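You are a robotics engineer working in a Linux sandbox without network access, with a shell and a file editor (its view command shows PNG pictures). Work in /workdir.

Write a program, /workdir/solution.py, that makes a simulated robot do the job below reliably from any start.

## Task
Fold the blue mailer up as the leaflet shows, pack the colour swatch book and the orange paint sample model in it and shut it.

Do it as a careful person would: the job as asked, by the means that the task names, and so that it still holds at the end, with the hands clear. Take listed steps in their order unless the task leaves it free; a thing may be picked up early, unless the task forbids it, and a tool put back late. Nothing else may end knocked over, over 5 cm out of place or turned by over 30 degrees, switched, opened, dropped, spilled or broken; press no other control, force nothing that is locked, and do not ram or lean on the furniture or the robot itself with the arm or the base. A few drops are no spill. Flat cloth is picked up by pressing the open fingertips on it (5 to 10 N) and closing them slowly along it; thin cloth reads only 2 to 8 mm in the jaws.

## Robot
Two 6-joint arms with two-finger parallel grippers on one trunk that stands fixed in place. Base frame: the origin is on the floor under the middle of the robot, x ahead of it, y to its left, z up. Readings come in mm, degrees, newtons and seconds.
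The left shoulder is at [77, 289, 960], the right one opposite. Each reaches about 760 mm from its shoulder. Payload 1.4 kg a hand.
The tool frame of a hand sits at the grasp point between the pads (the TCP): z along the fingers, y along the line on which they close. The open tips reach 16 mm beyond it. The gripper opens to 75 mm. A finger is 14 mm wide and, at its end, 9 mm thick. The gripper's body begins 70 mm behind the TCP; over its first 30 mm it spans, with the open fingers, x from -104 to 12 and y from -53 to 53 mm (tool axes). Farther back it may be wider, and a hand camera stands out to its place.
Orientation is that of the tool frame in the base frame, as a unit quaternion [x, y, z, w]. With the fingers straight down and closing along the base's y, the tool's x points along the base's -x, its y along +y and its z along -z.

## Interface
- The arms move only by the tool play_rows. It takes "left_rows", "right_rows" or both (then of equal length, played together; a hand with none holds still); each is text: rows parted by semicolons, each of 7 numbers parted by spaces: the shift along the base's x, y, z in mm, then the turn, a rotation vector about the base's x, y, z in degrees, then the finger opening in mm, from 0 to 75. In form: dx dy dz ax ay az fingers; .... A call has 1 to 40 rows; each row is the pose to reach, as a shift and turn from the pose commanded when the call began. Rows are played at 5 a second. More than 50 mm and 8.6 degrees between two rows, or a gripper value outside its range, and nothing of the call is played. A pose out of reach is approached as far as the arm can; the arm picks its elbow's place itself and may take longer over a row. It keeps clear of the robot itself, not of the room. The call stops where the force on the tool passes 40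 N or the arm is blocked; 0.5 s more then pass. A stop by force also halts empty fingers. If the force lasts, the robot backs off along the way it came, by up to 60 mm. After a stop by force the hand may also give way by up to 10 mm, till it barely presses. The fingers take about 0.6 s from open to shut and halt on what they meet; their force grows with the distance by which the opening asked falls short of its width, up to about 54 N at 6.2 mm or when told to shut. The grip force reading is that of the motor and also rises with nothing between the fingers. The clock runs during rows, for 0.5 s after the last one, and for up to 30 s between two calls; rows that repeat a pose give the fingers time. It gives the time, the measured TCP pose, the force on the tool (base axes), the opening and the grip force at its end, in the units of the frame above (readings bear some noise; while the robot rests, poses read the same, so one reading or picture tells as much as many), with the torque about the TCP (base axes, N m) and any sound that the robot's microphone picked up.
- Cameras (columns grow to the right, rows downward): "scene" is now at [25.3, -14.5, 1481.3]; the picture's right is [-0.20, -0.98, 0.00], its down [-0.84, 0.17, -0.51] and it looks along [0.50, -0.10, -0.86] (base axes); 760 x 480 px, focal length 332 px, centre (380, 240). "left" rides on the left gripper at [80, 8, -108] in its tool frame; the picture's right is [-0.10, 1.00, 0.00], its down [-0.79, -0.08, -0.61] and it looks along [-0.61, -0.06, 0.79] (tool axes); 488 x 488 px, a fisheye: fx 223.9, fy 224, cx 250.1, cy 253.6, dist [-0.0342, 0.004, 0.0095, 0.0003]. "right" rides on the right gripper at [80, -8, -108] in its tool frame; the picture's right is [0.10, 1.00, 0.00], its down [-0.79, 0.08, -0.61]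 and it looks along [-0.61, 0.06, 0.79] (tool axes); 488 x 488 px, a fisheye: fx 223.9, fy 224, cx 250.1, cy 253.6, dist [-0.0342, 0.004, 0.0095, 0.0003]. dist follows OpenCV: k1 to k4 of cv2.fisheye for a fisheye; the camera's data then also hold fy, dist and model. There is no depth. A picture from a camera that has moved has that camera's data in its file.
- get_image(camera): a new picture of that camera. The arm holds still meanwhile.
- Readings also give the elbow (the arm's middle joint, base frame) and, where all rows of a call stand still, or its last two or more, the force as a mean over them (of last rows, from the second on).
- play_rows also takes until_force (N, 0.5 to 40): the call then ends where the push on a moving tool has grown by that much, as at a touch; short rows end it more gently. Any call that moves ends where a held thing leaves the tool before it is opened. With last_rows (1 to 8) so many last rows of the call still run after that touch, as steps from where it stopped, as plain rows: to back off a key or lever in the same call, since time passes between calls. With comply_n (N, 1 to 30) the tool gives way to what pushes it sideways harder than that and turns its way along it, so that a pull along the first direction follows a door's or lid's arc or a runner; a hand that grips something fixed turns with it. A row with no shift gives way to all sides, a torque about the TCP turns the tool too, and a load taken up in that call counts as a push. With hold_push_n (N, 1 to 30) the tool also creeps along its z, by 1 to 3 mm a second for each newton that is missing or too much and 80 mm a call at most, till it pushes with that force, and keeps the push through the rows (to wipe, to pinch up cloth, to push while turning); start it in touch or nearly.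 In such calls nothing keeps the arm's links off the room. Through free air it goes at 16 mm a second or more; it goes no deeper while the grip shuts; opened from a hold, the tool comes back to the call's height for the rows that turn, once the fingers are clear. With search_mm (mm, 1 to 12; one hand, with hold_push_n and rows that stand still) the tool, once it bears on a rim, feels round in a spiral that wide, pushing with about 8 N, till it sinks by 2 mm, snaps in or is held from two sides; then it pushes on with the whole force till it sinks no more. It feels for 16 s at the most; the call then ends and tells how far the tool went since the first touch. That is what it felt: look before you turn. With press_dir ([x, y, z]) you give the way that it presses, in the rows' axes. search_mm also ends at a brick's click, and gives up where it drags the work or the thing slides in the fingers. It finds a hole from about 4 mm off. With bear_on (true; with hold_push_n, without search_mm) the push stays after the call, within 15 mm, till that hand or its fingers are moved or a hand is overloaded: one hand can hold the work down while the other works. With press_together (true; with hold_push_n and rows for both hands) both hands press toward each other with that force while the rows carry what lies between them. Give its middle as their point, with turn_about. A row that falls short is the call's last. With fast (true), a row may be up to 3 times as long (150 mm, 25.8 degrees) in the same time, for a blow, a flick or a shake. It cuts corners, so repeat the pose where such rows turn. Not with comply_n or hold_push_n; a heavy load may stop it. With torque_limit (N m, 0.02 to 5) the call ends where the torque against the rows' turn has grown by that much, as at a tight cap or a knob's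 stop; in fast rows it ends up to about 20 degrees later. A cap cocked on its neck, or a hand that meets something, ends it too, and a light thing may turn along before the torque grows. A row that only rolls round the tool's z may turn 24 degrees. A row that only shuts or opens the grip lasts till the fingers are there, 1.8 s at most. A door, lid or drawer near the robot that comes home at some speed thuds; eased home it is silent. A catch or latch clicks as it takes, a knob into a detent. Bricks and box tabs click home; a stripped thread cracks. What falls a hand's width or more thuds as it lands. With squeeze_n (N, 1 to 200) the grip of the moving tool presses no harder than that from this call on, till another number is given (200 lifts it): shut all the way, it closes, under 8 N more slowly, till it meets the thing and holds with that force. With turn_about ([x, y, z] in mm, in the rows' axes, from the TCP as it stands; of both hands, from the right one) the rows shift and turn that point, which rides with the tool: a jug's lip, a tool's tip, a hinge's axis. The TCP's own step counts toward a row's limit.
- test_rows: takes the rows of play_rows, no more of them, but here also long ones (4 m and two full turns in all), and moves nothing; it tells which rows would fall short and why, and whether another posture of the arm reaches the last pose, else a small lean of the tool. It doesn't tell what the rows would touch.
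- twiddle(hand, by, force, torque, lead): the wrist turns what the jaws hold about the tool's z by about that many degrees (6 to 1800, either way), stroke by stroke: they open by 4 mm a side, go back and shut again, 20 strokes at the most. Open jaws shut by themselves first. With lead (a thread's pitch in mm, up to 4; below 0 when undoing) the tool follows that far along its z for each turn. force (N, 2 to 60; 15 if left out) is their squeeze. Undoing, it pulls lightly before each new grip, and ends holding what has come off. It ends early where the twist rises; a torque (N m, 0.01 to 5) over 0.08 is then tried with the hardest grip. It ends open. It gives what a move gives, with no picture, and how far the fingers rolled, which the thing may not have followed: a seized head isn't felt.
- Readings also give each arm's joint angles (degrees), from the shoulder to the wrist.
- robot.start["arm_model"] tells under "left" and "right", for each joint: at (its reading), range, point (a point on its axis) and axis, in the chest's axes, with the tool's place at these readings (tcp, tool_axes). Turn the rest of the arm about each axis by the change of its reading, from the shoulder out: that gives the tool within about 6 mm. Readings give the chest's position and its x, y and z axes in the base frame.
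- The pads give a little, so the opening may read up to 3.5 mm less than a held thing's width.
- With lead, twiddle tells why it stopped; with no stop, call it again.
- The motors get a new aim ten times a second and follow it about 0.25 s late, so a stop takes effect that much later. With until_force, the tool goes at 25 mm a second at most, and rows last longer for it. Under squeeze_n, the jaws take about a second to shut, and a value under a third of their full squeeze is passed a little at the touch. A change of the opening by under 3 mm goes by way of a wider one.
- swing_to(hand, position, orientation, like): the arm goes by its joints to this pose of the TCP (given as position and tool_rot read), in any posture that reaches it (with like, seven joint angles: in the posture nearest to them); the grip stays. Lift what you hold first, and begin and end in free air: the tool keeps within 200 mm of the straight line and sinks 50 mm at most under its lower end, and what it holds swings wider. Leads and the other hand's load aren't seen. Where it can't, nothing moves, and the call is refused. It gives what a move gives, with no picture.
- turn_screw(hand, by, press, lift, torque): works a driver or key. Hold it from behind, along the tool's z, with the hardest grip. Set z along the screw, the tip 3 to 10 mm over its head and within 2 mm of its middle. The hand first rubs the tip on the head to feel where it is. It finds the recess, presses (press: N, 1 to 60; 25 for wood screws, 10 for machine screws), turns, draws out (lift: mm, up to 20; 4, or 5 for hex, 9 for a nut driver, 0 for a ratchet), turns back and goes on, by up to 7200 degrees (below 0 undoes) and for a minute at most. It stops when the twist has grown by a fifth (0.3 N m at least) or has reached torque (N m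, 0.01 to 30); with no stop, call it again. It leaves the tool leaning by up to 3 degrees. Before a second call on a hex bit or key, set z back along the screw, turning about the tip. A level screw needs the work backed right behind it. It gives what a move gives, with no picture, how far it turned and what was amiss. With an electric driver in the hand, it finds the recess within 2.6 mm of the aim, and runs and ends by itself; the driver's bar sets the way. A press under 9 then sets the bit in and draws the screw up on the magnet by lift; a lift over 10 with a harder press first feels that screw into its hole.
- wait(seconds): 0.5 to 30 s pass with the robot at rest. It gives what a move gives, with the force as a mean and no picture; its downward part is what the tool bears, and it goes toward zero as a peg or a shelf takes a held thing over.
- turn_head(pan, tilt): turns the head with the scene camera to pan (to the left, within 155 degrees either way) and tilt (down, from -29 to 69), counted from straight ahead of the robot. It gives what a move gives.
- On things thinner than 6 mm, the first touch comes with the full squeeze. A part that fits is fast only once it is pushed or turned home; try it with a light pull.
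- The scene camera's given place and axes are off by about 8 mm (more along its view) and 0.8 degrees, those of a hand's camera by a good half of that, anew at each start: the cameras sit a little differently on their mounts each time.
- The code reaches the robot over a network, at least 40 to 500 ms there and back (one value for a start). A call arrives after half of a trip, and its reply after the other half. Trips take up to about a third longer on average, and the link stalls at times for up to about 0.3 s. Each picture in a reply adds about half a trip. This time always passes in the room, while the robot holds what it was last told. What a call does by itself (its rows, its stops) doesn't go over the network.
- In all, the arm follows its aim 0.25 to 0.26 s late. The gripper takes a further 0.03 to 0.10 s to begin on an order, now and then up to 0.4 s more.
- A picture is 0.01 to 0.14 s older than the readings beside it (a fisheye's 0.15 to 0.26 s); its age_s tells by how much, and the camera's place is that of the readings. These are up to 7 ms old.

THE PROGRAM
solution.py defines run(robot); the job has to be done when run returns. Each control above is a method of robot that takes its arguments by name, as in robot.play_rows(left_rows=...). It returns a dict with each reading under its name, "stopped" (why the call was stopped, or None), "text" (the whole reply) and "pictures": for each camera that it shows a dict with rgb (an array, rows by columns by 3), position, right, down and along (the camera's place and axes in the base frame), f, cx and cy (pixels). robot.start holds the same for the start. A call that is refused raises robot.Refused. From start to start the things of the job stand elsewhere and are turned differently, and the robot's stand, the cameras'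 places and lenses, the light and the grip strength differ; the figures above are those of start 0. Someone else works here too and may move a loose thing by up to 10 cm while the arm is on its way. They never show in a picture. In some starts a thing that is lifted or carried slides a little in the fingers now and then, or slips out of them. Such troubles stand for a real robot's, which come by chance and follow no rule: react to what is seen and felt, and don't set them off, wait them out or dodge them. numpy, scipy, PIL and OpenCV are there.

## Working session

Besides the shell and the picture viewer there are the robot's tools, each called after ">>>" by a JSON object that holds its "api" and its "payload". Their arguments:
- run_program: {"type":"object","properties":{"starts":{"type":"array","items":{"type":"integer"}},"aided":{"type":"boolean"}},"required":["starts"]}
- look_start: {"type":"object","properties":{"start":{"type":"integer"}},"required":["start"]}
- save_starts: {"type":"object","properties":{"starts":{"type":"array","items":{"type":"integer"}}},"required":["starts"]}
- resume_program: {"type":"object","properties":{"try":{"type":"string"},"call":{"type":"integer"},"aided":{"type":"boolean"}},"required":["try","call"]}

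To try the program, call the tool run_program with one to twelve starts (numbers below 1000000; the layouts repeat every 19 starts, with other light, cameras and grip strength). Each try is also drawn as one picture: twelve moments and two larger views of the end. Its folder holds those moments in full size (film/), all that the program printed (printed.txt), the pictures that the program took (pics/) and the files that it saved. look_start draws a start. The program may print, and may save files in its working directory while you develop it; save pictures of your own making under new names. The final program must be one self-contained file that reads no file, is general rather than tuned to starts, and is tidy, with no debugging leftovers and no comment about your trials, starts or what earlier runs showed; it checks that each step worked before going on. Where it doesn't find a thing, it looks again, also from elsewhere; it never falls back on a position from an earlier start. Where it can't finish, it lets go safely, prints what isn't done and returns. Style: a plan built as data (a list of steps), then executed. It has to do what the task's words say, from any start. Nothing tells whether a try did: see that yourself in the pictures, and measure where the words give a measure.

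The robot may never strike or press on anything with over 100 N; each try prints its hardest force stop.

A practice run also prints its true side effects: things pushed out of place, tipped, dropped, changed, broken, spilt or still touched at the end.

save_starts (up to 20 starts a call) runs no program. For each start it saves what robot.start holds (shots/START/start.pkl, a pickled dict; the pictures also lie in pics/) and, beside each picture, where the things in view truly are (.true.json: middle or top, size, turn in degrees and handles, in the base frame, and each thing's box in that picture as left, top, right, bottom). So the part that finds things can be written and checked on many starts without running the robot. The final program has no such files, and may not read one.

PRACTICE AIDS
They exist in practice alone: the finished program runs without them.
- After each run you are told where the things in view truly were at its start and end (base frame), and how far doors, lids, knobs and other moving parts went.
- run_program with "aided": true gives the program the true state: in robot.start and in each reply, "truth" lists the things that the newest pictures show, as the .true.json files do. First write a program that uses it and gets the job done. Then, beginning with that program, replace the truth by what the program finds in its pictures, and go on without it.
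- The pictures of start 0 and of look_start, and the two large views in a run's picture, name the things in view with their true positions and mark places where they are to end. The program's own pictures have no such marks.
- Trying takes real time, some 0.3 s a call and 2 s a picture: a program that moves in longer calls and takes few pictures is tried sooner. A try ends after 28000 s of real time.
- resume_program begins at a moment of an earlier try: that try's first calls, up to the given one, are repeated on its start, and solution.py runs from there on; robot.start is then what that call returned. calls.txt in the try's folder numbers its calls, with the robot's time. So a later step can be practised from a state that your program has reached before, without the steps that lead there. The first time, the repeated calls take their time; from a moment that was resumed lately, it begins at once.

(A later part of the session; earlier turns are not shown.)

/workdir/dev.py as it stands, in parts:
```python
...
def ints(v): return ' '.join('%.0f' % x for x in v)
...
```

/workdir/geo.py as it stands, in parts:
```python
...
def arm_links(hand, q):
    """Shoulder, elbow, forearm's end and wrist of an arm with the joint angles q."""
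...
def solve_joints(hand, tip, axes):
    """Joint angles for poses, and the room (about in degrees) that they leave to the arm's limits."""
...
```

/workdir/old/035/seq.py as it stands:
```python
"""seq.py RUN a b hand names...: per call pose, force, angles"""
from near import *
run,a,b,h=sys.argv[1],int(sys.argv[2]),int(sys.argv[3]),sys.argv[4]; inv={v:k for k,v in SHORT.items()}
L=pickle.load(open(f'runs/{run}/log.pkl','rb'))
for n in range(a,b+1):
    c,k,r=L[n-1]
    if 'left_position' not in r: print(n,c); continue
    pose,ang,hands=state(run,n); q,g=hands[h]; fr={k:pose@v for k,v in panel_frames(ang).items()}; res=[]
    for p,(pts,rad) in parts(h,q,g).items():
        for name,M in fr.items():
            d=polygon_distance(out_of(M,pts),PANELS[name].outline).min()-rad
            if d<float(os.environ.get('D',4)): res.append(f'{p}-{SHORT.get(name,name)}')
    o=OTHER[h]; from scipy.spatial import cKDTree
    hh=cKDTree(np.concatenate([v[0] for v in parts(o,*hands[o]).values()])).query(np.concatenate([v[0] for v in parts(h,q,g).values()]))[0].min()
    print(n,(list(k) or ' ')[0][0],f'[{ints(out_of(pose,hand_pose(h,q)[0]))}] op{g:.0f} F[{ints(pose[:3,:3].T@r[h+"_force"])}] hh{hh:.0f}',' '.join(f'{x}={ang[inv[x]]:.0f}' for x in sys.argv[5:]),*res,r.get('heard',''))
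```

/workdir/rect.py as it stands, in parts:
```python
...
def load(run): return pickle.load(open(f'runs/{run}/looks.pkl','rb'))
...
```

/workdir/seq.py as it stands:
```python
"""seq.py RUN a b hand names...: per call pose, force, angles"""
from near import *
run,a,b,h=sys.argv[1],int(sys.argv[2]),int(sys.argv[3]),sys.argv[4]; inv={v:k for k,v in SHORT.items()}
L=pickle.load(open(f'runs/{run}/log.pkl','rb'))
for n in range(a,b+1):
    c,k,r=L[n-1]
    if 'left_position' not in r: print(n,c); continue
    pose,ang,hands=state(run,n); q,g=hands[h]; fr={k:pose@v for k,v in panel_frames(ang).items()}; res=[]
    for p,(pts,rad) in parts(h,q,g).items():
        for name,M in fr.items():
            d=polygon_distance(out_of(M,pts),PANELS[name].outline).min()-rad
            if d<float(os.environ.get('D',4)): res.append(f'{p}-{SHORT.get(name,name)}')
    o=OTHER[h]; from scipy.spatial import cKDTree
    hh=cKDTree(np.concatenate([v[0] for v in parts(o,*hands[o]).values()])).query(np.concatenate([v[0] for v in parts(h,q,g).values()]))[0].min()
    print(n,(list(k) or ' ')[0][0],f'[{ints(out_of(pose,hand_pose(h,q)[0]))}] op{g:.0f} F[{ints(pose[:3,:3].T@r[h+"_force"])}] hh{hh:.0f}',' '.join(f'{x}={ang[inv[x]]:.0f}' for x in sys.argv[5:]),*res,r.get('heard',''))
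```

```bash
cd /workdir; cat eye.py
```

```text
from geo import *

# ---------------------------------------------------------------- pictures


class View:
    """A picture with its lens. A camera is a frame with x to the right, y down and z along the view."""

    def __init__(self, name, picture):
        self.name = name
        self.given = frame(np.c_[picture['right'], picture['down'], picture['along']], picture['position'])
        self.focal, self.centre = vec(picture['f'], picture.get('fy', picture['f'])), vec(picture['cx'], picture['cy'])
        self.dist = picture.get('dist')
        rgb = picture['rgb'].astype(np.float32)
        light = rgb.sum(2)
        table = (light > np.percentile(light, 70)) & (abs(rgb[..., 2] - rgb[..., 0]) < .1 * light)
        self.rgb = rgb / np.median(rgb[table] if table.sum() > 1000 else rgb[light > np.percentile(light, 70)], 0)
        self.light, self.blue = self.rgb.mean(2), self.rgb[..., 2] - self.rgb[..., 0]

    def project(self, camera, points):
        local = out_of(camera, points)
        if self.dist is None:
            return self.centre + self.focal * local[..., :2] / np.maximum(local[..., 2:], 1)
        radius = np.hypot(local[..., 0], local[..., 1]) + 1e-9
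        angle = np.arctan2(radius, local[..., 2])
        return self.centre + self.focal * local[..., :2] * (angle * self.stretch(angle) / radius)[..., None]

    def stretch(self, angle):
        return np.polyval([*self.dist[::-1], 1], angle ** 2)

    def rays(self, camera, pixels):
        flat = (pixels - self.centre) / self.focal
        if self.dist is None:
            return unit(np.c_[flat, np.ones(len(flat))]) @ camera[:3, :3].T
        angle = bent = np.linalg.norm(flat, axis=1)
        for _ in range(8):
            angle = bent / self.stretch(np.minimum(angle, 1.4))
        return np.c_[unit(flat) * np.sin(angle)[:, None], np.cos(angle)] @ camera[:3, :3].T

    def on_plane(self, camera, pixels, height):
        rays = self.rays(camera, pixels)
        return camera[:3, 3] + rays * ((height - camera[2, 3]) / np.minimum(rays[:, 2], -1e-3))[:, None]

    def holds(self, pixels, border=4):
        return ((pixels > border) & (pixels < vec(*self.light.shape[::-1]) - 1 - border)).all(-1)


def sample(image, pixels):
    return map_coordinates(image, [pixels[..., 1], pixels[..., 0]], order=1)


def nudged(camera, change):
    return camera @ frame(spin(change[3:]), change[:3])


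def peak_offset(before, peak, after):
    return np.clip(.5 * (before - after) / np.minimum(before - 2 * peak + after, -1e-6), -.5, .5)


def find_mount(view, nominal, gap):
    """Where a hand's camera truly sits on its gripper, from the outline of the fingers in its picture."""
    points, directions = [], []
    for side in (1, -1):
        corners = vec((-44.9, 0, -56), (-6.6, 0, 0), (6.9, 0, 0), (6.9, 2.52, 0), (6.9, 7.28, -27.2), (6.9, 20.2, -58.3))
        corners = (corners + gap / 2 * Y) * (1, side, 1)
        for a, b, count in zip(corners, corners[1:], (14, 3, 1, 10, 12)):
            points += [a + (b - a) * share for share in (np.arange(count) + .7) / (count + .4)]
            directions += [side * unit(b - a)] * count
    points, directions, change = np.array(points), np.array(directions), np.zeros(6)
    for reach in (16, 10, 5, 3, 2):
        pixels = view.project(nudged(nominal, change), points)
        along = view.project(nudged(nominal, change), points + .3 * directions) - pixels
        normal = unit(np.c_[along[:, 1], -along[:, 0]])
        offsets = np.arange(-reach - 2, reach + 2.01, .5)
        light = sample(view.light, pixels[:, None] + offsets[:, None] * normal[:, None]) + .04
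        dark = np.median(sample(view.light, pixels - 3 * normal)) + .04
        rise = light[:, 6:-2] + light[:, 5:-3] - light[:, 3:-5] - light[:, 2:-6]
        rise *= (light[:, :-8] < 1.7 * dark) & (light[:, 8:] > 1.35 * light[:, :-8])
        rows, best = np.arange(len(points)), rise[:, 1:-1].argmax(1) + 1
        found = rise[rows, best] > .4 * dark
        shift = offsets[4:-4][best] + .5 * peak_offset(*(rise[rows, best + k] for k in (-1, 0, 1)))
        edge = pixels + normal * shift[:, None]

        def misfit(x):
            return np.r_[2 * ((view.project(nudged(nominal, x), points) - edge) * normal).sum(1)[found],
                         x[:3] / 4, x[3:] / .46]

        change = least_squares(misfit, change, loss='soft_l1', f_scale=max(1, reach / 4)).x
    return change, (abs(misfit(change)[:-6]) < 1.5).sum() / len(points)


# ---------------------------------------------------------------- the mailer's edges in a picture

def rim_table():
    """Points along the outlines: panel, place, outward normal and the panel across a crease (or -1)."""
    rows = []
    for index, panel in enumerate(PANELS.values()):
        a, b = panel.outline, np.roll(panel.outline, -1, 0)
        sense = np.sign(np.sum(a[:, 0] * b[:, 1] - a[:, 1] * b[:, 0]))
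        for start, edge in zip(a, b - a):
            length = np.linalg.norm(edge)
            normal = sense * vec(edge[1], -edge[0]) / length
            for run in np.linspace(3, length - 3, int(length / 4)) if length > 8 else ():
                point = start + edge * run / length
                across = [k for k, other in enumerate(PANELS.values())
                          if k != index and inside((point + normal)[None], other.outline)[0]]
                rows.append([index, *point, *normal, (across + [-1])[0]])
    return np.array(rows)


def carried_by(name):
    return [] if name == 'base' else carried_by(PANELS[name].parent) + [name]


RIM = rim_table()
MOVES_WITH = np.array([[crease in carried_by(name) for crease in CREASES] for name in PANELS])


def ray_hits(origin, rays, frames):
    """The distance along each ray to each panel."""
    hits = []
    for matrix, panel in zip(frames, PANELS.values()):
        start, local = out_of(matrix, origin), rays @ matrix[:3, :3]
        run = -start[2] / np.where(abs(local[:, 2]) < 1e-9, 1e-9, local[:, 2])
        hits.append(np.where((run > 0) & inside(start[:2] + local[:, :2] * run[:, None], panel.outline), run, np.inf))
    return np.array(hits)


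class Edges(NamedTuple):
    panel: np.ndarray
    point: np.ndarray
    outward: np.ndarray
    along: np.ndarray
    plain: np.ndarray  # whether something other than blue card lies beyond the edge


def visible_edges(camera, frames):
    panel, across, eye = RIM[:, 0].astype(int), RIM[:, 5].astype(int), camera[:3, 3]
    matrix = frames[panel]
    normal, outward = matrix[:, :3, 2], np.einsum('nij,nj->ni', matrix[:, :3, :2], RIM[:, 3:5])
    point = np.einsum('nij,nj->ni', matrix[:, :3, :2], RIM[:, 1:3]) + matrix[:, :3, 3]
    sight = unit(eye - point)
    facing = (sight * normal).sum(1)
    point = point + CARD / 2 * normal * np.sign(facing)[:, None]
    bent = (frames[across][:, :3, 2] * normal).sum(1) < .9
    shown = np.flatnonzero((abs(facing) > .12) & ((across < 0) | bent) & (sight @ camera[:3, 2] < -.3))

    def behind(targets):
        hits = ray_hits(eye, unit(targets - eye), frames)
        hits[panel[shown], np.arange(len(shown))] = np.inf
        return hits.min(0) - np.linalg.norm(point[shown] - eye, axis=1)

    shown = shown[behind(point[shown] - 2 * outward[shown]) > -3]
    depth = behind(point[shown] + 3 * outward[shown] / np.maximum(abs(facing[shown]), .4)[:, None])
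    cut = (across[shown] < 0) & ((sight * outward).sum(1)[shown] > .25)
    keep = depth > np.where(across[shown] < 0, 8, -6)
    plain, shown = (np.isinf(depth) | cut)[keep], shown[keep]
    return Edges(panel[shown], point[shown], outward[shown], np.cross(normal, outward)[shown], plain)


def trace_edges(view, camera, edges, reach):
    """Looks across each edge: its normal in the picture, how far off it is, whether it's found or at least in view."""
    pixels = view.project(camera, edges.point)
    along = unit(view.project(camera, edges.point + .5 * edges.along) - pixels)
    normal = np.c_[along[:, 1], -along[:, 0]]
    normal *= np.sign((normal * (view.project(camera, edges.point + .5 * edges.outward) - pixels)).sum(1))[:, None]
    offsets = np.arange(-reach - 3, reach + 3.01, .5)
    grid = pixels[:, None, None] + offsets[:, None, None] * normal[:, None, None] + \
        vec(-2, 0, 2)[:, None] * along[:, None, None]
    blue, light = sample(view.blue, grid).mean(2), sample(view.light, grid).mean(2)
    card = blue > .3 * (light + .05)
    dark = (blue < .2 * (light + .05)) & (light < .33)
    fall = (blue[:, 4:-8] + blue[:, 5:-7] - blue[:, 7:-5] - blue[:, 8:-4]) / 2
    fall /= np.maximum(blue[:, 2:-10], blue[:, 10:-2]) + .04
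    fall = np.where(edges.plain[:, None], fall * ~dark[:, 12:], 2.5 * abs(fall) * (card[:, 12:] & card[:, 8:-4]))
    fall *= card[:, :-12] & card[:, 2:-10]
    offsets, rows, last = offsets[6:-6], np.arange(len(pixels)), fall.shape[1] - 2
    best = np.clip((np.minimum(fall, .6) + .1 * fall - .15 * abs(offsets) / reach).argmax(1), 1, last)
    for _ in range(3):
        best = np.clip(best - 1 + np.argmax([fall[rows, best + k] for k in (-1, 0, 1)], 0), 1, last)
    before, peak, after = (fall[rows, best + k] for k in (-1, 0, 1))
    middle = dark.shape[1] // 2
    in_view = view.holds(pixels) & ~dark[:, middle - 6:middle + 7].any(1)
    found = (peak > .22) & (peak >= before) & (peak >= after)
    return normal, offsets[best] + .5 * peak_offset(before, peak, after), found, in_view


# ---------------------------------------------------------------- what is believed

class Belief:
    """A Kalman filter over the mailer's place and creases and the errors of the scene camera and the arms."""
    PLACE, HEIGHT, SCENE = [0, 1, 3], 2, np.arange(21, 27)
    CREASE = {name: 4 + k for k, name in enumerate(CREASES)}
    JOINTS = {LEFT: np.arange(27, 33), RIGHT: np.arange(33, 39)}
    POSTURE = {LEFT: np.arange(39, 45), RIGHT: np.arange(45, 51)}  # the part that holds near one posture only
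    POSTURE_SPREAD = vec(.35, .35, .4, .5, .45, .45)

    def __init__(self, table_height):
        self.mean, self.cov, self.mount, self.nominal = np.zeros(51), np.eye(51), {}, {}
        self.assume(self.HEIGHT, table_height + CARD / 2, 1)
        self.assume(self.SCENE, 0, vec(6, 6, 10, .8, .8, .8))
        for hand in HANDS:
            self.assume(self.JOINTS[hand], 0, vec(1, 1.5, 1.5, 2.5, 2.5, 2.5))
            self.assume(self.POSTURE[hand], 0, self.POSTURE_SPREAD)

    def assume(self, index, value, spread):
        self.mean[index] = value
        self.cov[index, :] = 0
        self.cov[:, index] = 0
        self.cov[index, index] = np.square(spread)

    def doubt(self, index, spread):
        self.cov[index, index] += np.square(spread)

    def observe(self, rows, misses, spread):
        gain = self.cov @ rows.T @ np.linalg.inv(rows @ self.cov @ rows.T + spread ** 2 * np.eye(len(rows)))
        self.mean, self.cov = self.mean + gain @ misses, self.cov - gain @ rows @ self.cov

    @property
    def place(self):
        return self.mean[self.PLACE]

    @property
    def pose(self):
        return frame(spin(Z * self.mean[3]), self.mean[:3])

    @property
    def angles(self):
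        return dict(zip(CREASES, self.mean[4:21]))

    def frames(self):
        return {name: self.pose @ matrix for name, matrix in panel_frames(self.angles).items()}

    def offsets(self, hand):
        return self.mean[self.JOINTS[hand]] + self.mean[self.POSTURE[hand]]

    def camera(self, view):
        """The true frame of a picture's camera, and its shift and turn for a change of each belief."""
        motion = np.zeros((6, len(self.mean)))
        if view.name not in HANDS:
            camera = nudged(view.given, self.mean[self.SCENE])
            motion[:, self.SCENE] = np.kron(np.eye(2), camera[:3, :3])
            return camera, motion
        hand, read = view.name, view.given @ np.linalg.inv(self.nominal[view.name])
        q = solve_joints(hand, read[:3, 3], read[:3, :3])[0] + self.offsets(hand)
        motion[:, self.JOINTS[hand]] = motion[:, self.POSTURE[hand]] = jacobian(hand, q, self.mount[hand][:3, 3])
        tip, axes = hand_pose(hand, q)
        return frame(axes, tip) @ self.mount[hand], motion

    def measure(self, view, reach):
        """The visible edges, how they shift in the picture with each belief, and what the picture shows of them."""
        (camera, motion), frames = self.camera(view), self.frames()
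        edges = visible_edges(camera, np.array(list(frames.values())))
        normal, miss, found, in_view = trace_edges(view, camera, edges, reach)
        pixels = view.project(camera, edges.point)
        slope = np.stack([((view.project(camera, edges.point + .1 * v) - pixels) * normal).sum(1) * 10
                          for v in np.eye(3)], 1)
        rows = -np.c_[slope, np.cross(edges.point - camera[:3, 3], slope) * RAD] @ motion
        rows[:, :3], rows[:, 3] = slope, np.cross(edges.point - self.mean[:3], slope)[:, 2] * RAD
        for k, name in enumerate(CREASES):
            axis = frames[name][:3, :3] @ np.cross(PANELS[name].outward, Z)
            lever = edges.point - into(frames[name], PANELS[name].crease)
            rows[:, 4 + k] = np.cross(lever, slope) @ axis * RAD * MOVES_WITH[edges.panel, k]
        return edges, rows, miss, found, in_view

    def fit(self, view, reaches=(24, 16, 10, 6, 4, 3, 2.5)):
        """Takes in a picture. Gives the share of the plain edges in view that lie where they are now believed to."""
        if view.name in HANDS:
            self.assume(self.POSTURE[view.name], 0, self.POSTURE_SPREAD)
        prior, information = self.mean.copy(), np.linalg.inv(self.cov)
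        for reach in reaches:
            edges, rows, miss, found, in_view = self.measure(view, reach if view.name in HANDS else .6 * reach + .5)
            change = np.zeros(len(prior))
            for scale in reach / vec(1, 2, 3, 4, 4):
                weight = found * np.where(edges.plain, 1, .4) / (1 + ((miss - rows @ change) / scale) ** 2)
                weight /= max(1.5, reach / 2) ** 2
                total = information + rows.T * weight @ rows
                change = np.linalg.solve(total, rows.T * weight @ miss + information @ (prior - self.mean))
            self.mean = self.mean + change
        self.cov = np.linalg.inv(total)
        telling = in_view & edges.plain
        return (found & telling & (abs(miss) < 1.5)).sum() / max(telling.sum(), 20)
```

View /workdir/v/leaf.png

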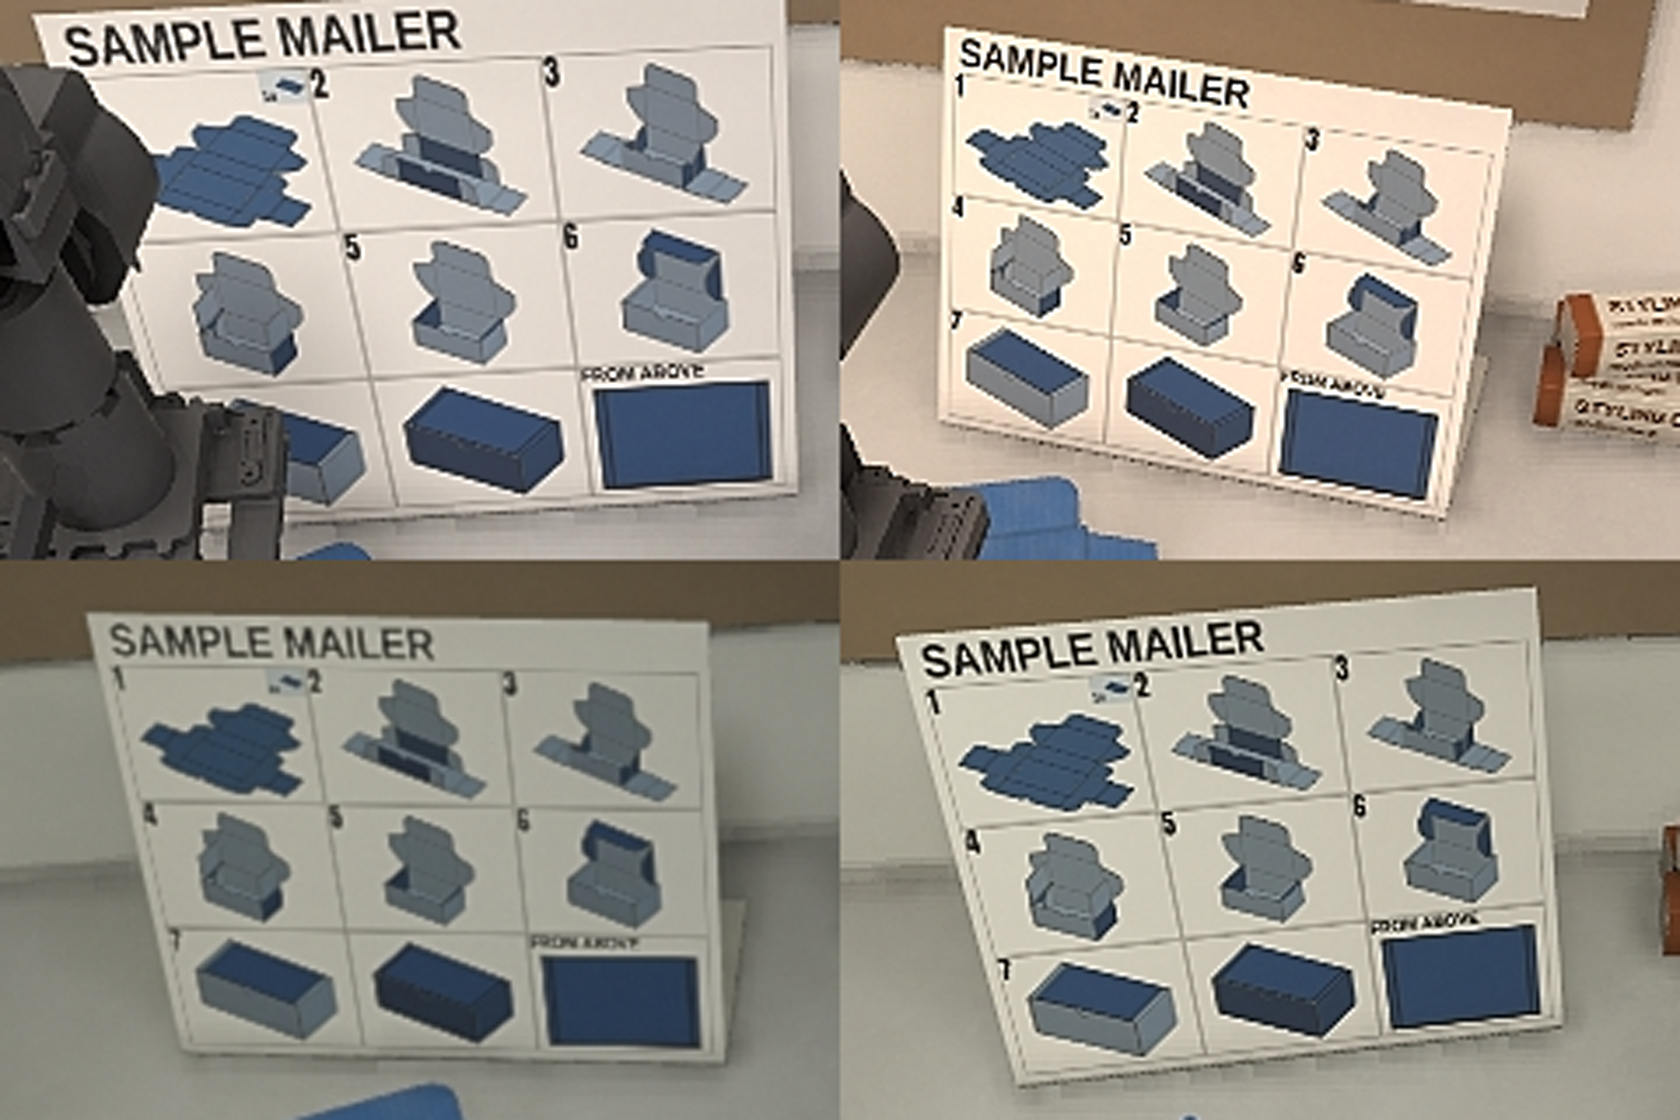

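View /workdir/runs/036_start61/film/10_780s.png

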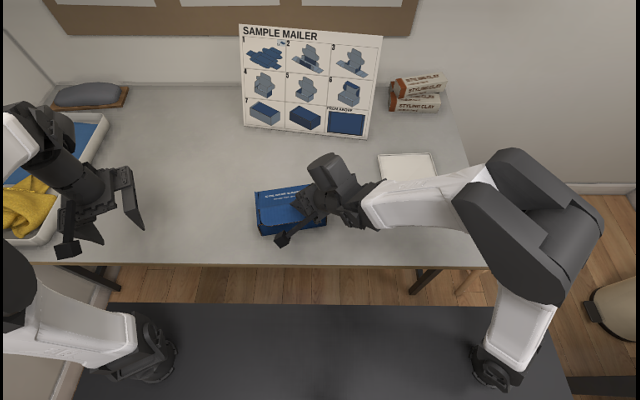

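```bash
cd /workdir; grep -l resumed runs/*/log.txt runs/*/printed.txt 2>/dev/null | head; grep -h resumed runs/*/log.txt runs/*/printed.txt 2>/dev/null | head; ls runs | tr '\n' ' '; head -5 runs/036_start61/calls.txt | cut -c1-200; python3 - <<'E'
import pickle
L=pickle.load(open('runs/036_start61/log.pkl','rb'))
r=[x for x in L if x[2].get('truth')][-1][2]
for t in r['truth']:
    if 'mailer' in t['name'] and any(k in t['name'] for k in ('lid','flap','inner')) or t['name']=='blue mailer': print({k:v for k,v in t.items() if k!='box'})
E
```

```text
002_start16 003_start16 004_start16 005_start5 006_start5 007_start6 008_start6 009_start6 010_start6 011_start6 012_start27 012_start43 012_start6 013_start27 013_start46 013_start5 014_start27 014_start5 015_start27 016_start2 016_start27 016_start46 017_start4 017_start5 018_start5 019_start4 020_start4 021_start4 022_start10 022_start23 022_start4 022_start42 022_start6 023_start23 023_start4 024_start4 025_start4 026_start19 026_start25 026_start37 026_start61 027_start19 027_start25 027_start37 027_start61 028_start19 028_start25 028_start37 028_start61 029_start19 029_start24 029_start29 029_start61 030_start19 030_start24 030_start29 030_start61 031_start19 031_start24 031_start29 031_start4 031_start61 032_start4 033_start19 034_start19 034_start24 034_start25 034_start28 034_start29 034_start31 034_start37 034_start61 035_start19 035_start24 035_start25 035_start26 035_start27 035_start28 035_start29 035_start33 035_start37 035_start61 036_start19 036_start24 036_start25 036_start26 036_start27 036_start29 036_start31 036_start33 036_start37 036_start61 1 2.1 s play_rows
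2 2.3 s get_image
3 7.6 s play_rows
4 7.8 s get_image
5 12.3 s play_rows
{'name': 'blue mailer', 'centre': [427.0, 88.0, 741.0], 'size': [176.0, 103.0, 3.0], 'yaw': -77.0, 'tilt': 0, 'foot_top_z': [740.0, 743.0]}
{'name': 'blue mailer tuck flap', 'centre': [366.0, 74.0, 856.0], 'handles': [[348.0, 69.0, 857.0]], 'moves': 'turns', 'axis': [0.23, -0.97, 0.0], 'pivot': [392.0, 80.0, 854.0], 'now': 26.8, 'shut_open': [90.0, 0.0]}
{'name': 'blue mailer lid', 'centre': [434.0, 90.0, 828.0], 'moves': 'turns', 'axis': [0.23, -0.97, 0.0], 'pivot': [475.0, 99.0, 802.0], 'now': 57.7, 'shut_open': [90.0, 0.0]}
{'name': 'blue mailer left lid wing', 'centre': [405.0, 162.0, 809.0], 'handles': [[386.0, 157.0, 796.0]], 'moves': 'turns', 'axis': [-0.83, -0.19, 0.52], 'pivot': [418.0, 165.0, 827.0], 'now': 90.6, 'shut_open': [90.0, 0.0]}
{'name': 'blue mailer left inner wall', 'centre': [408.0, 167.0, 774.0], 'handles': [[408.0, 167.0, 751.0]], 'moves': 'turns', 'axis': [0.97, 0.23, 0.0], 'pivot': [408.0, 168.0, 803.0], 'now': 96.7, 'shut_open': [90.0, 0.0]}
```

```bash
cd /workdir; for r in 019_start4 021_start4 024_start4 025_start4 032_start4 033_start19; do echo "# $r $(wc -l < runs/$r/calls.txt) $(head -1 runs/$r/calls.txt)"; head -3 runs/$r/printed.txt | cut -c1-200; head -2 runs/$r/log.txt | cut -c1-200; done; grep -c . runs/036_start61/calls.txt; sed -n 385,395p runs/036_start61/calls.txt; tail -1 runs/036_start61/log.txt; tail -1 runs/036_start29/log.txt
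```

```text
# 019_start4 54 1 2.1 s play_rows
mount right [-3.5 -0.2 10.2 -0.2  0.6 -0.2] 78 0.22
calib right 231 0.19 [-0.8 -7.9 -2.8] [-0.1  1.  -1.1  2.4  1.1 -2.1]
# 021_start4 100 1 2.1 s play_rows
 89  box [482.0, 186.0, 742.0] -68.0 0 | LLW=1
calib left 194 0.99 new-old [-0.7  4.4 -0.5] [ 0.1 -0.4  0.8 -1.3  0.8  1.6]
# 024_start4 13 1 0.2 s get_image
3 look right 0.97 [ 6.6 -1.8 -4.8]
7 touch [-0.  -1.8] l[-56 -86 0] F[-1 -1 8] op75 err[-0 -0 y-0] | 
# 025_start4 243 1 0.2 s get_image
3 look right 0.97 [ 6.5 -1.8 -4. ]
9 touch [-0.1 -0.8] l[-56 -82 0] F[-0 1 10] op75 err[-0 -0 y0] | 
# 032_start4 8 1 2.6 s play_rows
begin 9658.848373651505 14.3 []
end 9672.719827890396
# 033_start19 8 1 3.7 s play_rows
begin 9733.329220533371 16.0 []
end 9747.117300510406
492
385 671.8 s play_rows
386 679.4 s wait
387 680.5 s play_rows
388 681.8 s play_rows
389 683.6 s play_rows
390 683.8 s get_image
391 684.2 s get_image
392 685.5 s wait
393 688.1 s play_rows
394 691.4 s play_rows
395 696.1 s wait
marks front:6 back:48 set back:78 lback ear:89 lfront ear:112 lraise:141 lside:160 rback ear:193 rfront ear:223 rraise:250 rside:269 book:299 model:319 rwing:336 lwing:362 flap:392 tuck:426
marks front:6 back:57 set back:87 lback ear:98 lfront ear:121 lraise:150 lside:169 rback ear:205 rfront ear:254 rraise:275 rside:294 book:327 model:349 rwing:366 lwing:392 flap:423 tuck:457head: cannot open 'runs/032_start4/log.txt' for reading: No such file or directory
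head: cannot open 'runs/033_start19/log.txt' for reading: No such file or directory
```

```bash
cd /workdir; for r in runs/03[456]_start*; do echo -n "$(basename $r | sed s/_start/:/) "; grep -E "squeezed|lift|== front|abut" $r/log.txt | sed -E 's/err\[[^]]*\]//; s/[lr]\[[^]]*\] F\[[^]]*\]//; s/ +/ /g; s/^[0-9]+ //; s/squeezed [0-9.]+/sq/; s/lift [0-9.]+/L/; s/ \| ?/ /' | head -9 | tr '\n' ';' | cut -c1-170; echo; done
```

```text
034:19 sq op62 ;L op56 F=41;sq op63 F=16;L op53 F=59;== front z4 t2 F=82 lfe=-6 rfe=-6;

034:24 sq op62 ;L op57 F=43;sq op59 F=14;L op51 F=56;== front F=81 lfe=-10 rfe=-10;

034:25 sq op59 ;L op56 F=40;sq op60 F=16;L op54 F=59;== front z2 t1 F=80 B=0 lfe=-6 rfe=-6;

034:28 sq op62 ;L op21 F=18;sq op58 ;L op51 F=66;== front z2 t1 F=81 lfe=-11 rfe=-11;

034:29 sq op62 ;L op57 F=40;sq op64 F=14;L op57 F=58;== front F=80 lfe=-10 rfe=-10;

034:31 sq op62 ;L op2 F=3;sq op61 ;L op56 F=44;== front ;sq op61 ;L op54 F=62;== front F=81 lfe=-10 rfe=-10;

034:37 sq op66 ;L op51 F=44;sq op64 F=17;L op53 F=62;== front z5 t3 F=81 lfe=-7 lo=3 rfe=-7;

034:61 sq op62 ;L op56 F=47;sq op60 F=19;L op51 F=62;== front F=78 lfe=-10 rfe=-10;

035:19 sq op62 ;L op54 F=41;sq op63 F=17;L op54 F=60;== front z3 t1 F=81 B=-0 lfe=-6 rfe=-6;

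035:24 sq op61 ;L op56 F=42;sq op59 F=16;L op52 F=59;== front F=82 lfe=-9 rfe=-9;

035:25 sq op58 ;L op55 F=40;sq op60 F=16;L op53 F=59;== front F=80 lfe=-7 rfe=-7;

035:26 sq op62 ;L op56 F=39;sq op64 F=13;L op55 F=54;== front ;== front F=81 lfe=-11 rfe=-11;

035:27 sq op65 ;L op57 F=42;sq op56 F=14;== front F=81 lfe=-11 rfe=-11;

035:28 sq op63 ;L op55 F=47;sq op61 F=20;L op50 F=69;== front z2 t1 F=82 lfe=-11 rfe=-11;

035:29 sq op62 ;L op57 F=40;sq op63 F=15;L op55 F=57;== front z2 t1 F=80 lfe=-10 rfe=-10;

035:33 sq op57 ;L op0 ;sq op60 ;L op0 ;sq op58 ;L op0 ;sq op41 ;== front ;sq op55 ;

035:37 sq op66 ;L op56 F=47;sq op62 F=22;L op48 F=65;== front z2 t1 F=80 lfe=-6 rfe=-6;

035:61 sq op62 ;L op56 F=47;sq op61 F=19;L op50 F=62;== front F=81 lfe=-10 rfe=-10;

036:19 abut op75 ;L op54 F=4;abut op75 ;L op54 F=23;== front z4 t2 F=80 lfe=-9 rfe=-9;

036:24 abut op75 ;L op54 F=16;abut op75 ;L op55 ;abut op74 ;L op56 F=57;== front F=81 lfe=-9 rfe=-9;

036:25 abut op75 ;L op55 ;abut op75 ;L op55 ;abut op75 ;L op54 ;abut op75 ;L op54 ;== front ;

036:26 abut op75 ;L op62 F=42;abut op75 F=17;L op57 F=58;== front ;== front F=80 lfe=-10 rfe=-10;

036:27 abut op75 ;L op58 F=53;== front F=80 lfe=-11 rfe=-11;

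036:29 abut op75 ;L op60 F=40;abut op75 F=16;L op58 F=53;== front ;== front F=80 lfe=-11 rfe=-11;

036:31 abut op75 ;L op55 ;abut op75 ;L op59 F=39;abut op75 F=16;L op57 F=48;== front z1 t1 F=82 lfe=-10 rfe=-10;

036:33 abut op75 ;L op54 ;abut op75 ;L op54 ;abut op75 ;L op56 ;abut op75 ;L op55 ;== front ;

036:37 abut op75 ;L op54 ;abut op75 ;L op55 ;abut op75 ;L op55 ;abut op75 ;L op55 ;== front ;

036:61 abut op75 ;L op55 ;abut op75 ;L op57 F=46;== front z3 t2 F=82 lfe=-9 rfe=-9;
```

```bash
cd /workdir; cat > z1.py <<'E'
import pickle,glob,re,sys,numpy as np
# lowest free-side panel height while the mailer is lifted for raise_side
for d in sorted(glob.glob('runs/03[56]_start*')):
    L=pickle.load(open(d+'/log.pkl','rb')); M=pickle.load(open(d+'/marks2.pkl','rb')); out=[]
    for n,m in M.items():
        if 'raise' in m['step']:
            side=m['step'].split()[0]; T={}
            for k in range(n,min(n+28,len(L))):
                for t in L[k][2].get('truth') or []: T[t['name']]=t
                b=T.get('blue mailer'); w=T.get(f'blue mailer {side} inner wall')
                if b and w and b['centre'][2]>765 and side+'_rows' in L[k][1]:
                    out.append(f"{side[0]}{k+1}: z{b['centre'][2]-741:.0f} t{b['tilt']} edge{w['handles'][0][2]-740:.0f} fin{L[k][2][side+'_position'][2]-740:.0f}"); break
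    print(d[5:],out)
E
python3 z1.py; set -f; ./lg 036 24,27 'raise' | cut -c1-150 | grep -v '^[0-9]* \(roll\|upright\|closed\|stroke\|ear held\)' | head -50
```

```text
035_start19 ['l141: z40 t13 edge43 fin20']
035_start24 ['l143: z44 t12 edge46 fin25']
035_start25 ['l142: z40 t15 edge44 fin25']
035_start26 ['l160: z39 t13 edge40 fin26']
035_start27 ['l140: z39 t12 edge39 fin27']
035_start28 ['l158: z51 t13 edge76 fin34']
035_start29 ['l141: z47 t12 edge48 fin26', 'r263: z58 t1 edge64 fin27']
035_start33 []
035_start37 ['l158: z38 t14 edge42 fin18', 'r282: z57 t1 edge64 fin26']
035_start61 ['l141: z40 t13 edge43 fin26']
036_start19 ['l142: z44 t12 edge46 fin13']
036_start24 ['l153: z46 t11 edge46 fin27', 'r233: z45 t30 edge153 fin259']
036_start25 []
036_start26 ['l164: z45 t11 edge46 fin26', 'r279: z57 t2 edge39 fin75']
036_start27 ['l130: z41 t11 edge44 fin26', 'r253: z58 t4 edge67 fin32']
036_start29 ['l154: z47 t10 edge50 fin24', 'r279: z53 t4 edge56 fin22']
036_start31 ['l158: z40 t12 edge41 fin20', 'r272: z56 t2 edge51 fin75']
036_start33 []
036_start37 []
036_start61 ['l145: z41 t12 edge41 fin25', 'r254: z58 t1 edge59 fin28']
# 036_start24
167 == left raise | lfe=86 lbe=86 lo=43 lt=1 li=1
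174 pinch r[37 85 148] F[1 -1 0] op2 | 
198 SOUND heard: click
201 LEFT SIDE | F=86 B=90 lfe=89 lbe=89 lo=90 lt=81 li=98 rfe=-9
TROUBLE right back ear a pose is out of the right arm's reach ['fold_ear:291', 'settle:87']
208 look scene 0.09 
208 AFTER z65 t31 | F=86 B=90 lid=-4 lfe=89 lbe=89 lo=90 lt=81 li=98 rfe=-9 ro=3
209 look scene 0.10 
209 == right back ear z65 t31 | 
211 look right 0.44 [ 0.2 -1.4 0.9]
TROUBLE right back ear right hand out of reach, approached as far as the arm can: r ['fold_ear:291', 'settle:93']
215 look scene 0.08 
215 AFTER z45 t30 | F=86 B=90 lid=0 lfe=89 lbe=89 lo=90 lt=81 li=98 rfe=-9
216 look scene 0.09 
216 == right back ear z45 t30 | 
219 look right 0.24 [-1. 1.4 1.2]
TROUBLE right front ear right hand out of reach, approached as far as the arm can: r ['fold_ear:294', 'hold_side:277']
223 look scene 0.08 
223 AFTER z45 t30 | F=86 B=90 lfe=89 lbe=89 lo=90 lt=81 li=98 rfe=-9
224 look scene 0.08 
224 == right front ear z45 t30 | 
226 look right 0.30 [0. -4. 0.1]
TROUBLE right front ear right hand out of reach, approached as far as the arm can: r ['fold_ear:294', 'hold_side:277']
230 look scene 0.08 
230 AFTER z45 t30 | F=86 B=90 lfe=89 lbe=89 lo=90 lt=81 li=98 rfe=-9
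231 look scene 0.08 
231 == right front ear z45 t30 | 
234 look right 0.26 [ 0.2 3.1 0. ]
TROUBLE right raise right hand out of reach, approached as far as the arm can: r ['raise_side:314', 'hold_side:277']
238 look scene 0.09 
238 AFTER z45 t30 | F=86 B=90 lfe=89 lbe=89 lo=90 lt=81 li=98 rfe=-9
239 look scene 0.09 
239 == right raise z45 t30 | 
241 look right 0.26 [0.2 0.9 0.3]
TROUBLE right raise right hand out of reach, approached as far as the arm can: r ['raise_side:314', 'hold_side:277']
245 look scene 0.09 
245 AFTER z45 t30 | F=86 B=90 lfe=89 lbe=89 lo=90 lt=81 li=98 rfe=-9
246 look scene 0.08 
246 == right raise z45 t30 | 
FAILED Trouble('gave up right raise') ['whole:28']
246 END z45 t30 | F=86 B=90 lfe=89 lbe=89 lo=90 lt=81 li=98 rfe=-9 col[-188 -119 11 y50 t0] ora[-129 -166 12 y55 t0]
t 386.4
marks front:6 back:56 set back:86 lback ear:97 lfront ear:120 lraise:149 lside:168 rback ear:202 rfront ear:217 rraise:232
# 036_start27
144 == left raise | lfe=87 lo=45 lt=1 li=1
152 pinch r[55 87 146] F[0 -1 0] op2 | F=87 lfe=83 rfe=-8
177 SOUND heard: click
TROUBLE left side left hand out of reach, approached as far as the arm can: ro ['roll_side:359', 'go:126']
185 AFTER | F=82 B=89 lfe=90 lbe=90 lo=90 lt=79 li=100 rfe=-8
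```

```bash
cd /workdir; python3 - <<'E'
import pickle,glob,collections,re
seen=collections.Counter(); ex={}
for d in sorted(glob.glob('runs/03[456]_start*')):
    for n,(c,k,r) in enumerate(pickle.load(open(d+'/log.pkl','rb'))):
        for key in r:
            if 'out of reach' in key: print(d[5:],n+1,key[:12],r[key][:230], r['stopped'])
        if r.get('stopped'): s=re.sub(r'[\d.]+','#',r['stopped'])[:110]; seen[s]+=1; ex[s]=r['stopped'][:260]
for s,n in seen.items(): print(n,ex[s])
E
```

```text
034_start31 45 left hand ou row 2 (row 2: joint 3 at its end (1 is at the shoulder); short by 15.0 mm and 0.0 degrees) None
035_start26 48 left hand ou row 5 (row 5: joint 3 at its end (1 is at the shoulder); short by 6.0 mm and 4.0 degrees) None
035_start26 51 left hand ou row 1 (row 1: joint 3 at its end (1 is at the shoulder); short by 18.0 mm and 0.0 degrees) None
035_start26 208 left hand ou row 14 (row 14: the arm would meet the robot's body; short by 8.0 mm and 2.0 degrees) None
035_start26 211 left hand ou row 1 (row 1: the arm would meet the robot's body; short by 27.0 mm and 0.0 degrees) None
035_start26 245 left hand ou row 7 (row 7: the arm would meet the robot's body; short by 7.0 mm and 1.0 degrees) None
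035_start26 248 left hand ou row 1 (row 1: the arm would meet the robot's body; short by 28.0 mm and 0.0 degrees) None
035_start27 187 left hand ou row 14 (row 14: the arm would meet the robot's body; short by 11.0 mm and 2.0 degrees) None
035_start27 190 left hand ou row 1 (row 1: the arm would meet the robot's body; short by 27.0 mm and 0.0 degrees) None
035_start27 202 left hand ou row 3 (row 3: the arm would meet the robot's body; short by 10.0 mm and 2.0 degrees) None
035_start27 203 left hand ou row 4 (row 4: joint 4 at its end (1 is at the shoulder); short by 23.0 mm and 1.0 degrees) None
035_start27 212 right hand o row 3 (row 3: the arm would meet the robot's body; short by 17.0 mm and 0.0 degrees) None
036_start24 212 right hand o row 2 (row 2: the arm would meet the robot's body; short by 8.0 mm and 0.0 degrees) None
036_start24 220 right hand o row 2 (row 2: the arm would meet the robot's body; short by 34.0 mm and 0.0 degrees) None
036_start24 227 right hand o row 1 (row 1: the arm would meet the robot's body; short by 5.0 mm and 0.0 degrees) None
036_start24 235 right hand o row 2 (row 2: the arm would meet the robot's body; short by 34.0 mm and 0.0 degrees) None
036_start24 242 right hand o row 1 (row 1: the arm would meet the robot's body; short by 7.0 mm and 0.0 degrees) None
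036_start26 46 left hand ou row 5 (row 5: joint 3 at its end (1 is at the shoulder); short by 4.0 mm and 3.0 degrees) None
036_start26 49 left hand ou row 1 (row 1: joint 3 at its end (1 is at the shoulder); short by 18.0 mm and 0.0 degrees) None
036_start27 177 left hand ou row 13 (row 13: the arm would meet the robot's body; short by 10.0 mm and 2.0 degrees) None
036_start27 180 left hand ou row 1 (row 1: the arm would meet the robot's body; short by 25.0 mm and 0.0 degrees) None
15 stopped in row 6 (left hand): the held thing left the tool; the commanded pose is now the measured one
1 stopped in row 2 (right hand): the arm was blocked; the commanded pose is now the measured one
4 stopped in row 2 (left hand): the force on the tool passed its limit at 42 N (the readings are from after the stop); the commanded pose is now the measured one
1 stopped in row 1 (right hand): the held thing left the tool; the commanded pose is now the measured one
```

```bash
cd /workdir; cat > z2.py <<'E'
from dev import *
for d,n in (('035_start26',208),('035_start26',245),('035_start27',187),('036_start27',177),('036_start24',212),('036_start24',227),('035_start27',212),('034_start31',45),('035_start26',48),('036_start26',46)):
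    c,k,r=pickle.load(open(f'runs/{d}/log.pkl','rb'))[n-1]; h=[x for x in HANDS if x+'_rows' in k][0]
    ax=Rotation.from_quat(r[h+'_tool_rot']).as_matrix(); tip=r[h+'_position']+16*ax[:,2]; q,room=solve_joints(h,tip,ax)
    print(d,n,h,ints(tip),'q',ints(q),'room %.1f'%room,'wrist',ints(tip+ax@WRIST),'fore',ints(arm_links(h,q)[2]),'cam',ints(tip+ax@vec(80,0,-136)),'body',ints(tip+ax@vec(-90,0,-101)))
E
python3 z2.py; set -f; ./lg 036 26 . | sed -n 8,16p; grep -n "" runs/036_start26/log.txt | grep TROUBLE
```

```text
035_start26 208 left 375 275 768 q 7 14 144 -6 95 6 room 17.8 wrist 326 270 948 fore 291 274 1013 cam 239 270 848 body 405 273 899
035_start26 245 left 340 297 745 q 2 17 144 -0 92 3 room 9.6 wrist 320 293 932 fore 295 293 1001 cam 219 290 846 body 391 297 871
035_start27 187 left 374 252 770 q 11 13 144 -6 97 12 room 16.8 wrist 322 248 950 fore 287 255 1015 cam 237 245 849 body 402 252 902
036_start27 177 left 358 274 767 q 7 12 146 -4 96 12 room 12.3 wrist 314 269 950 fore 281 273 1016 cam 226 258 851 body 392 278 898
036_start24 212 right 227 -354 984 q -14 -52 135 58 94 1 room 30.0 wrist 153 -323 1154 fore 108 -312 1212 cam 87 -307 1040 body 235 -351 1119
036_start24 227 right 192 -362 974 q -32 -52 135 66 82 -11 room 22.3 wrist 133 -346 1151 fore 100 -325 1214 cam 58 -319 1045 body 211 -372 1107
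035_start27 212 right 268 236 785 q 73 63 51 41 97 -29 room 7.7 wrist 216 211 964 fore 207 182 1031 cam 253 113 883 body 225 283 905
034_start31 45 left 353 274 794 q 2 9 175 -52 72 -80 room -0.1 wrist 219 295 924 fore 164 297 973 cam 269 395 853 body 269 225 888
035_start26 48 left 343 302 800 q -2 -1 175 -42 74 -74 room -0.4 wrist 213 307 935 fore 159 304 986 cam 243 410 858 body 273 244 900
036_start26 46 left 344 322 797 q -8 2 175 -44 71 -77 room -0.1 wrist 214 321 931 fore 161 314 982 cam 242 426 855 body 275 261 896
37 scoop 24 l[-54 -76 22] F[1 0 0] op40 | F=27
38 pinch l[-53 -73 30] F[0 0 0] op3 err[0 13 y0] | F=42
TROUBLE front left hand out of reach, approached as far as the arm can: ro ['fold_front:230', 'settle:93']
51 AFTER | F=42
52 == front | 
58 scoop 24 l[-54 -66 36] F[0 -1 0] op40 | 
59 pinch l[-53 -74 28] F[0 1 1] op2 err[-3 2 y0] | F=46
63 over l[-57 -16 21] F[-2 -1 6] op2 err[-3 2 y-1] z2 t2 | F=146 lfe=-23 rfe=-23
65 look scene 0.43 
9:TROUBLE front left hand out of reach, approached as far as the arm can: ro ['fold_front:230', 'settle:93']
```

```bash
cd /workdir; cat near.py | head -24; python3 seq.py 036_start27 175 178 left B lid; python3 seq.py 035_start26 207 208 left B lid;  python3 seq.py 035_start26 244 245 left B lid; python3 - <<'E'
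from dev import *
for d,n in (('035_start26',208),('035_start26',245),('035_start27',187),('036_start27',177)):
    c,k,r=pickle.load(open(f'runs/{d}/log.pkl','rb'))[n-1]
    print(r['left_joint angles'], r['right_position'], k['left_rows'].split(';')[-1], len(k['left_rows'].split(';')))
E
```

```text
"""near.py RUN call... : what each hand is close to, with the true state"""
import pickle,sys
from rect import *
def state(run,n,_c={}):
    if run not in _c: _c[run]=(pickle.load(open(f'runs/{run}/log.pkl','rb')),load(run))
    L,K=_c[run]; T={}
    for c,k,r in L[:n]:
        for t in r.get('truth') or []: T[t['name'].replace('blue mailer ','')]=t
        if 'left_position' in r: rd=r
    hands={}
    for h in HANDS:
        ks=[l for l in K if l['n']<=n and l['cam']==h]; off=np.zeros(6)
        if ks: b=belief(ks[-1]); b.fit(View(h,ks[-1]['pic'])); off=b.offsets(h)
        R=Rotation.from_quat(rd[h+'_tool_rot']).as_matrix(); q=solve_joints(h,rd[h+'_position']+16*R[:,2],R)[0]+off
        hands[h]=(q,rd[h+'_opening'])
    m=T['blue mailer']; return place_frame(vec(*m['centre'][:2],m['yaw']),m['centre'][2]),{k:T[v]['now'] for k,v in TRUE.items() if v in T},hands
def parts(h,q,gap):
    tip,ax=hand_pose(h,q); F=frame(ax,tip); f=finger_points(max(gap,0)); lk=arm_links(h,q)
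    P={'tip':f[f[:,2]>-12],'finger':f[(f[:,2]<=-12)&(f[:,2]>-57)],'root':f[f[:,2]<=-57],'body':lattice([(-104,12),(-53,53),(-86,-116)],8),'motor':lattice([(-80,-8),(-36,36),(-140,-220)],10),'cam':lattice([(30,104),(-22,22),(-116,-150)],8)}
    out={k:(into(F,v),0) for k,v in P.items()}
    out['fore']=(np.linspace(lk[1],lk[2],20),40); out['wrist']=(np.linspace(lk[2],lk[3],6),40); return out
if __name__=='__main__':
  for n in map(int,sys.argv[2:]):
    pose,ang,hands=state(sys.argv[1],n); fr={k:pose@v for k,v in panel_frames(ang).items()}
175 l [-87 -10 25] op8 F[1 -0 15] hh86 B=90 lid=2 tip-lfe tip-lo tip-li finger-lfe finger-lo finger-lt finger-li 
176 l [-85 -14 29] op15 F[0 -0 -1] hh83 B=90 lid=2 tip-lo tip-li finger-lo finger-lt finger-li 
177 l [-86 -17 28] op9 F[1 -1 19] hh86 B=90 lid=2 tip-lfe tip-lo tip-li finger-lfe finger-lo finger-lt finger-li click
178 get_image
207 l [-82 -4 33] op15 F[2 -0 1] hh83 B=80 lid=12 tip-lo tip-li finger-lo finger-lt finger-li 
208 l [-83 -11 27] op8 F[-1 -2 22] hh83 B=80 lid=12 tip-lfe tip-lo tip-li finger-lfe finger-lo finger-lt finger-li body-lw 
244 l [-87 -47 7] op16 F[3 4 3] hh101 B=74 lid=16 tip-F tip-li finger-F body-lw 
245 l [-89 -48 6] op3 F[2 2 10] hh103 B=74 lid=16 tip-F tip-lfe tip-lo tip-li finger-F finger-lfe body-lw 
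[6.6, 13.7, 0.0, 143.7, -6.0, 95.1, 6.4] [447.3, 130.9, 910.8] -81.50 6.40 -43.45 1.02 17.22 -0.35 0.00 15
[1.7, 17.0, 0.0, 143.6, -0.3, 92.5, 3.5] [460.8, 161.3, 947.7] -82.63 1.02 -44.40 -0.03 17.43 -0.26 0.00 16
[11.2, 13.3, 0.0, 143.6, -5.6, 97.0, 11.7] [451.1, 120.2, 902.8] -79.31 10.45 -42.51 1.66 16.80 -0.55 0.00 15
[7.0, 11.5, 0.0, 145.8, -4.0, 96.3, 12.2] [451.3, 146.8, 900.4] -79.36 5.07 -41.41 0.54 16.77 -0.53 0.00 15
```

```bash
cd /workdir; python3 - <<'E'
from dev import *
L=pickle.load(open('runs/036_start27/log.pkl','rb'))
print(L[176][2]['text'][:900]); 
for n in (177,179,180,181,182,183):
    c,k,r=L[n-1]; print(n,c,[ (a,b.split(';')[-1]) if 'rows' in a else (a,b) for a,b in k.items()],r.get('left_position'),r.get('left_force'))
E
```

```text
t: 341.9
left_position: [351.0, 273.2, 781.6]
left_tool_rot: [-0.057, 0.97, 0.014, 0.236]
left_force: [-1.2, -0.8, 19.0]
left_torque: [0.02, 0.12, 0.15]
left_opening: 8.8
left_finger_force: 23.5
left_joint angles: [7.0, 11.5, 0.0, 145.8, -4.0, 96.3, 12.2]
left_elbow: [133.9, 291.9, 1219.4]
left hand out of reach, approached as far as the arm can: row 13 (row 13: the arm would meet the robot's body; short by 10.0 mm and 2.0 degrees)
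right_position: [451.3, 146.8, 900.4]
right_tool_rot: [0.633, -0.473, -0.446, -0.421]
right_force: [1.1, 0.0, 5.5]
right_torque: [-0.15, 0.0, 0.02]
right_opening: 2.3
right_finger_force: 60.0
right_joint angles: [35.9, 48.8, 0.0, 81.4, -9.9, 29.5, -33.5]
right_elbow: [235.6, -171.2, 1132.1]
left joints allow a turn about the tool's z of: [140.0, -110.0]
chest position: [-0.3, -0.1, 960.0]
chest axes: [[1.0, 0.0, 0.0003], [0.0, 1.0, 0.0002], [-0.0003, -0.0002, 
177 play_rows [('left_rows', '-79.36 5.07 -41.41 0.54 16.77 -0.53 0.00'), ('squeeze_n', 8)] [351.0, 273.2, 781.6] [-1.2, -0.8, 19.0]
179 play_rows [('left_rows', '0.00 0.00 0.00 0.00 0.00 0.00 22.80'), ('squeeze_n', 200)] [327.8, 274.2, 763.5] [3.7, -0.7, 2.6]
180 play_rows [('left_rows', '-31.94 -3.78 77.18 0.00 0.00 0.00 22.80')] [327.6, 274.0, 763.5] [3.4, -0.3, 2.1]
181 play_rows [('right_rows', '7.99 11.49 38.52 5.23 -4.99 2.48 30.00'), ('squeeze_n', 200)] [315.2, 275.4, 760.2] [1.2, -0.4, 2.4]
182 play_rows [('right_rows', '12.60 -66.65 32.31 0.00 0.00 0.00 30.00')] [315.1, 275.3, 760.2] [1.1, -0.9, 2.4]
183 play_rows [('left_rows', '-55.00 126.09 181.43 -7.91 20.41 14.35 22.80')] [237.5, 402.3, 933.2] [0.4, -0.1, -0.9]
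```

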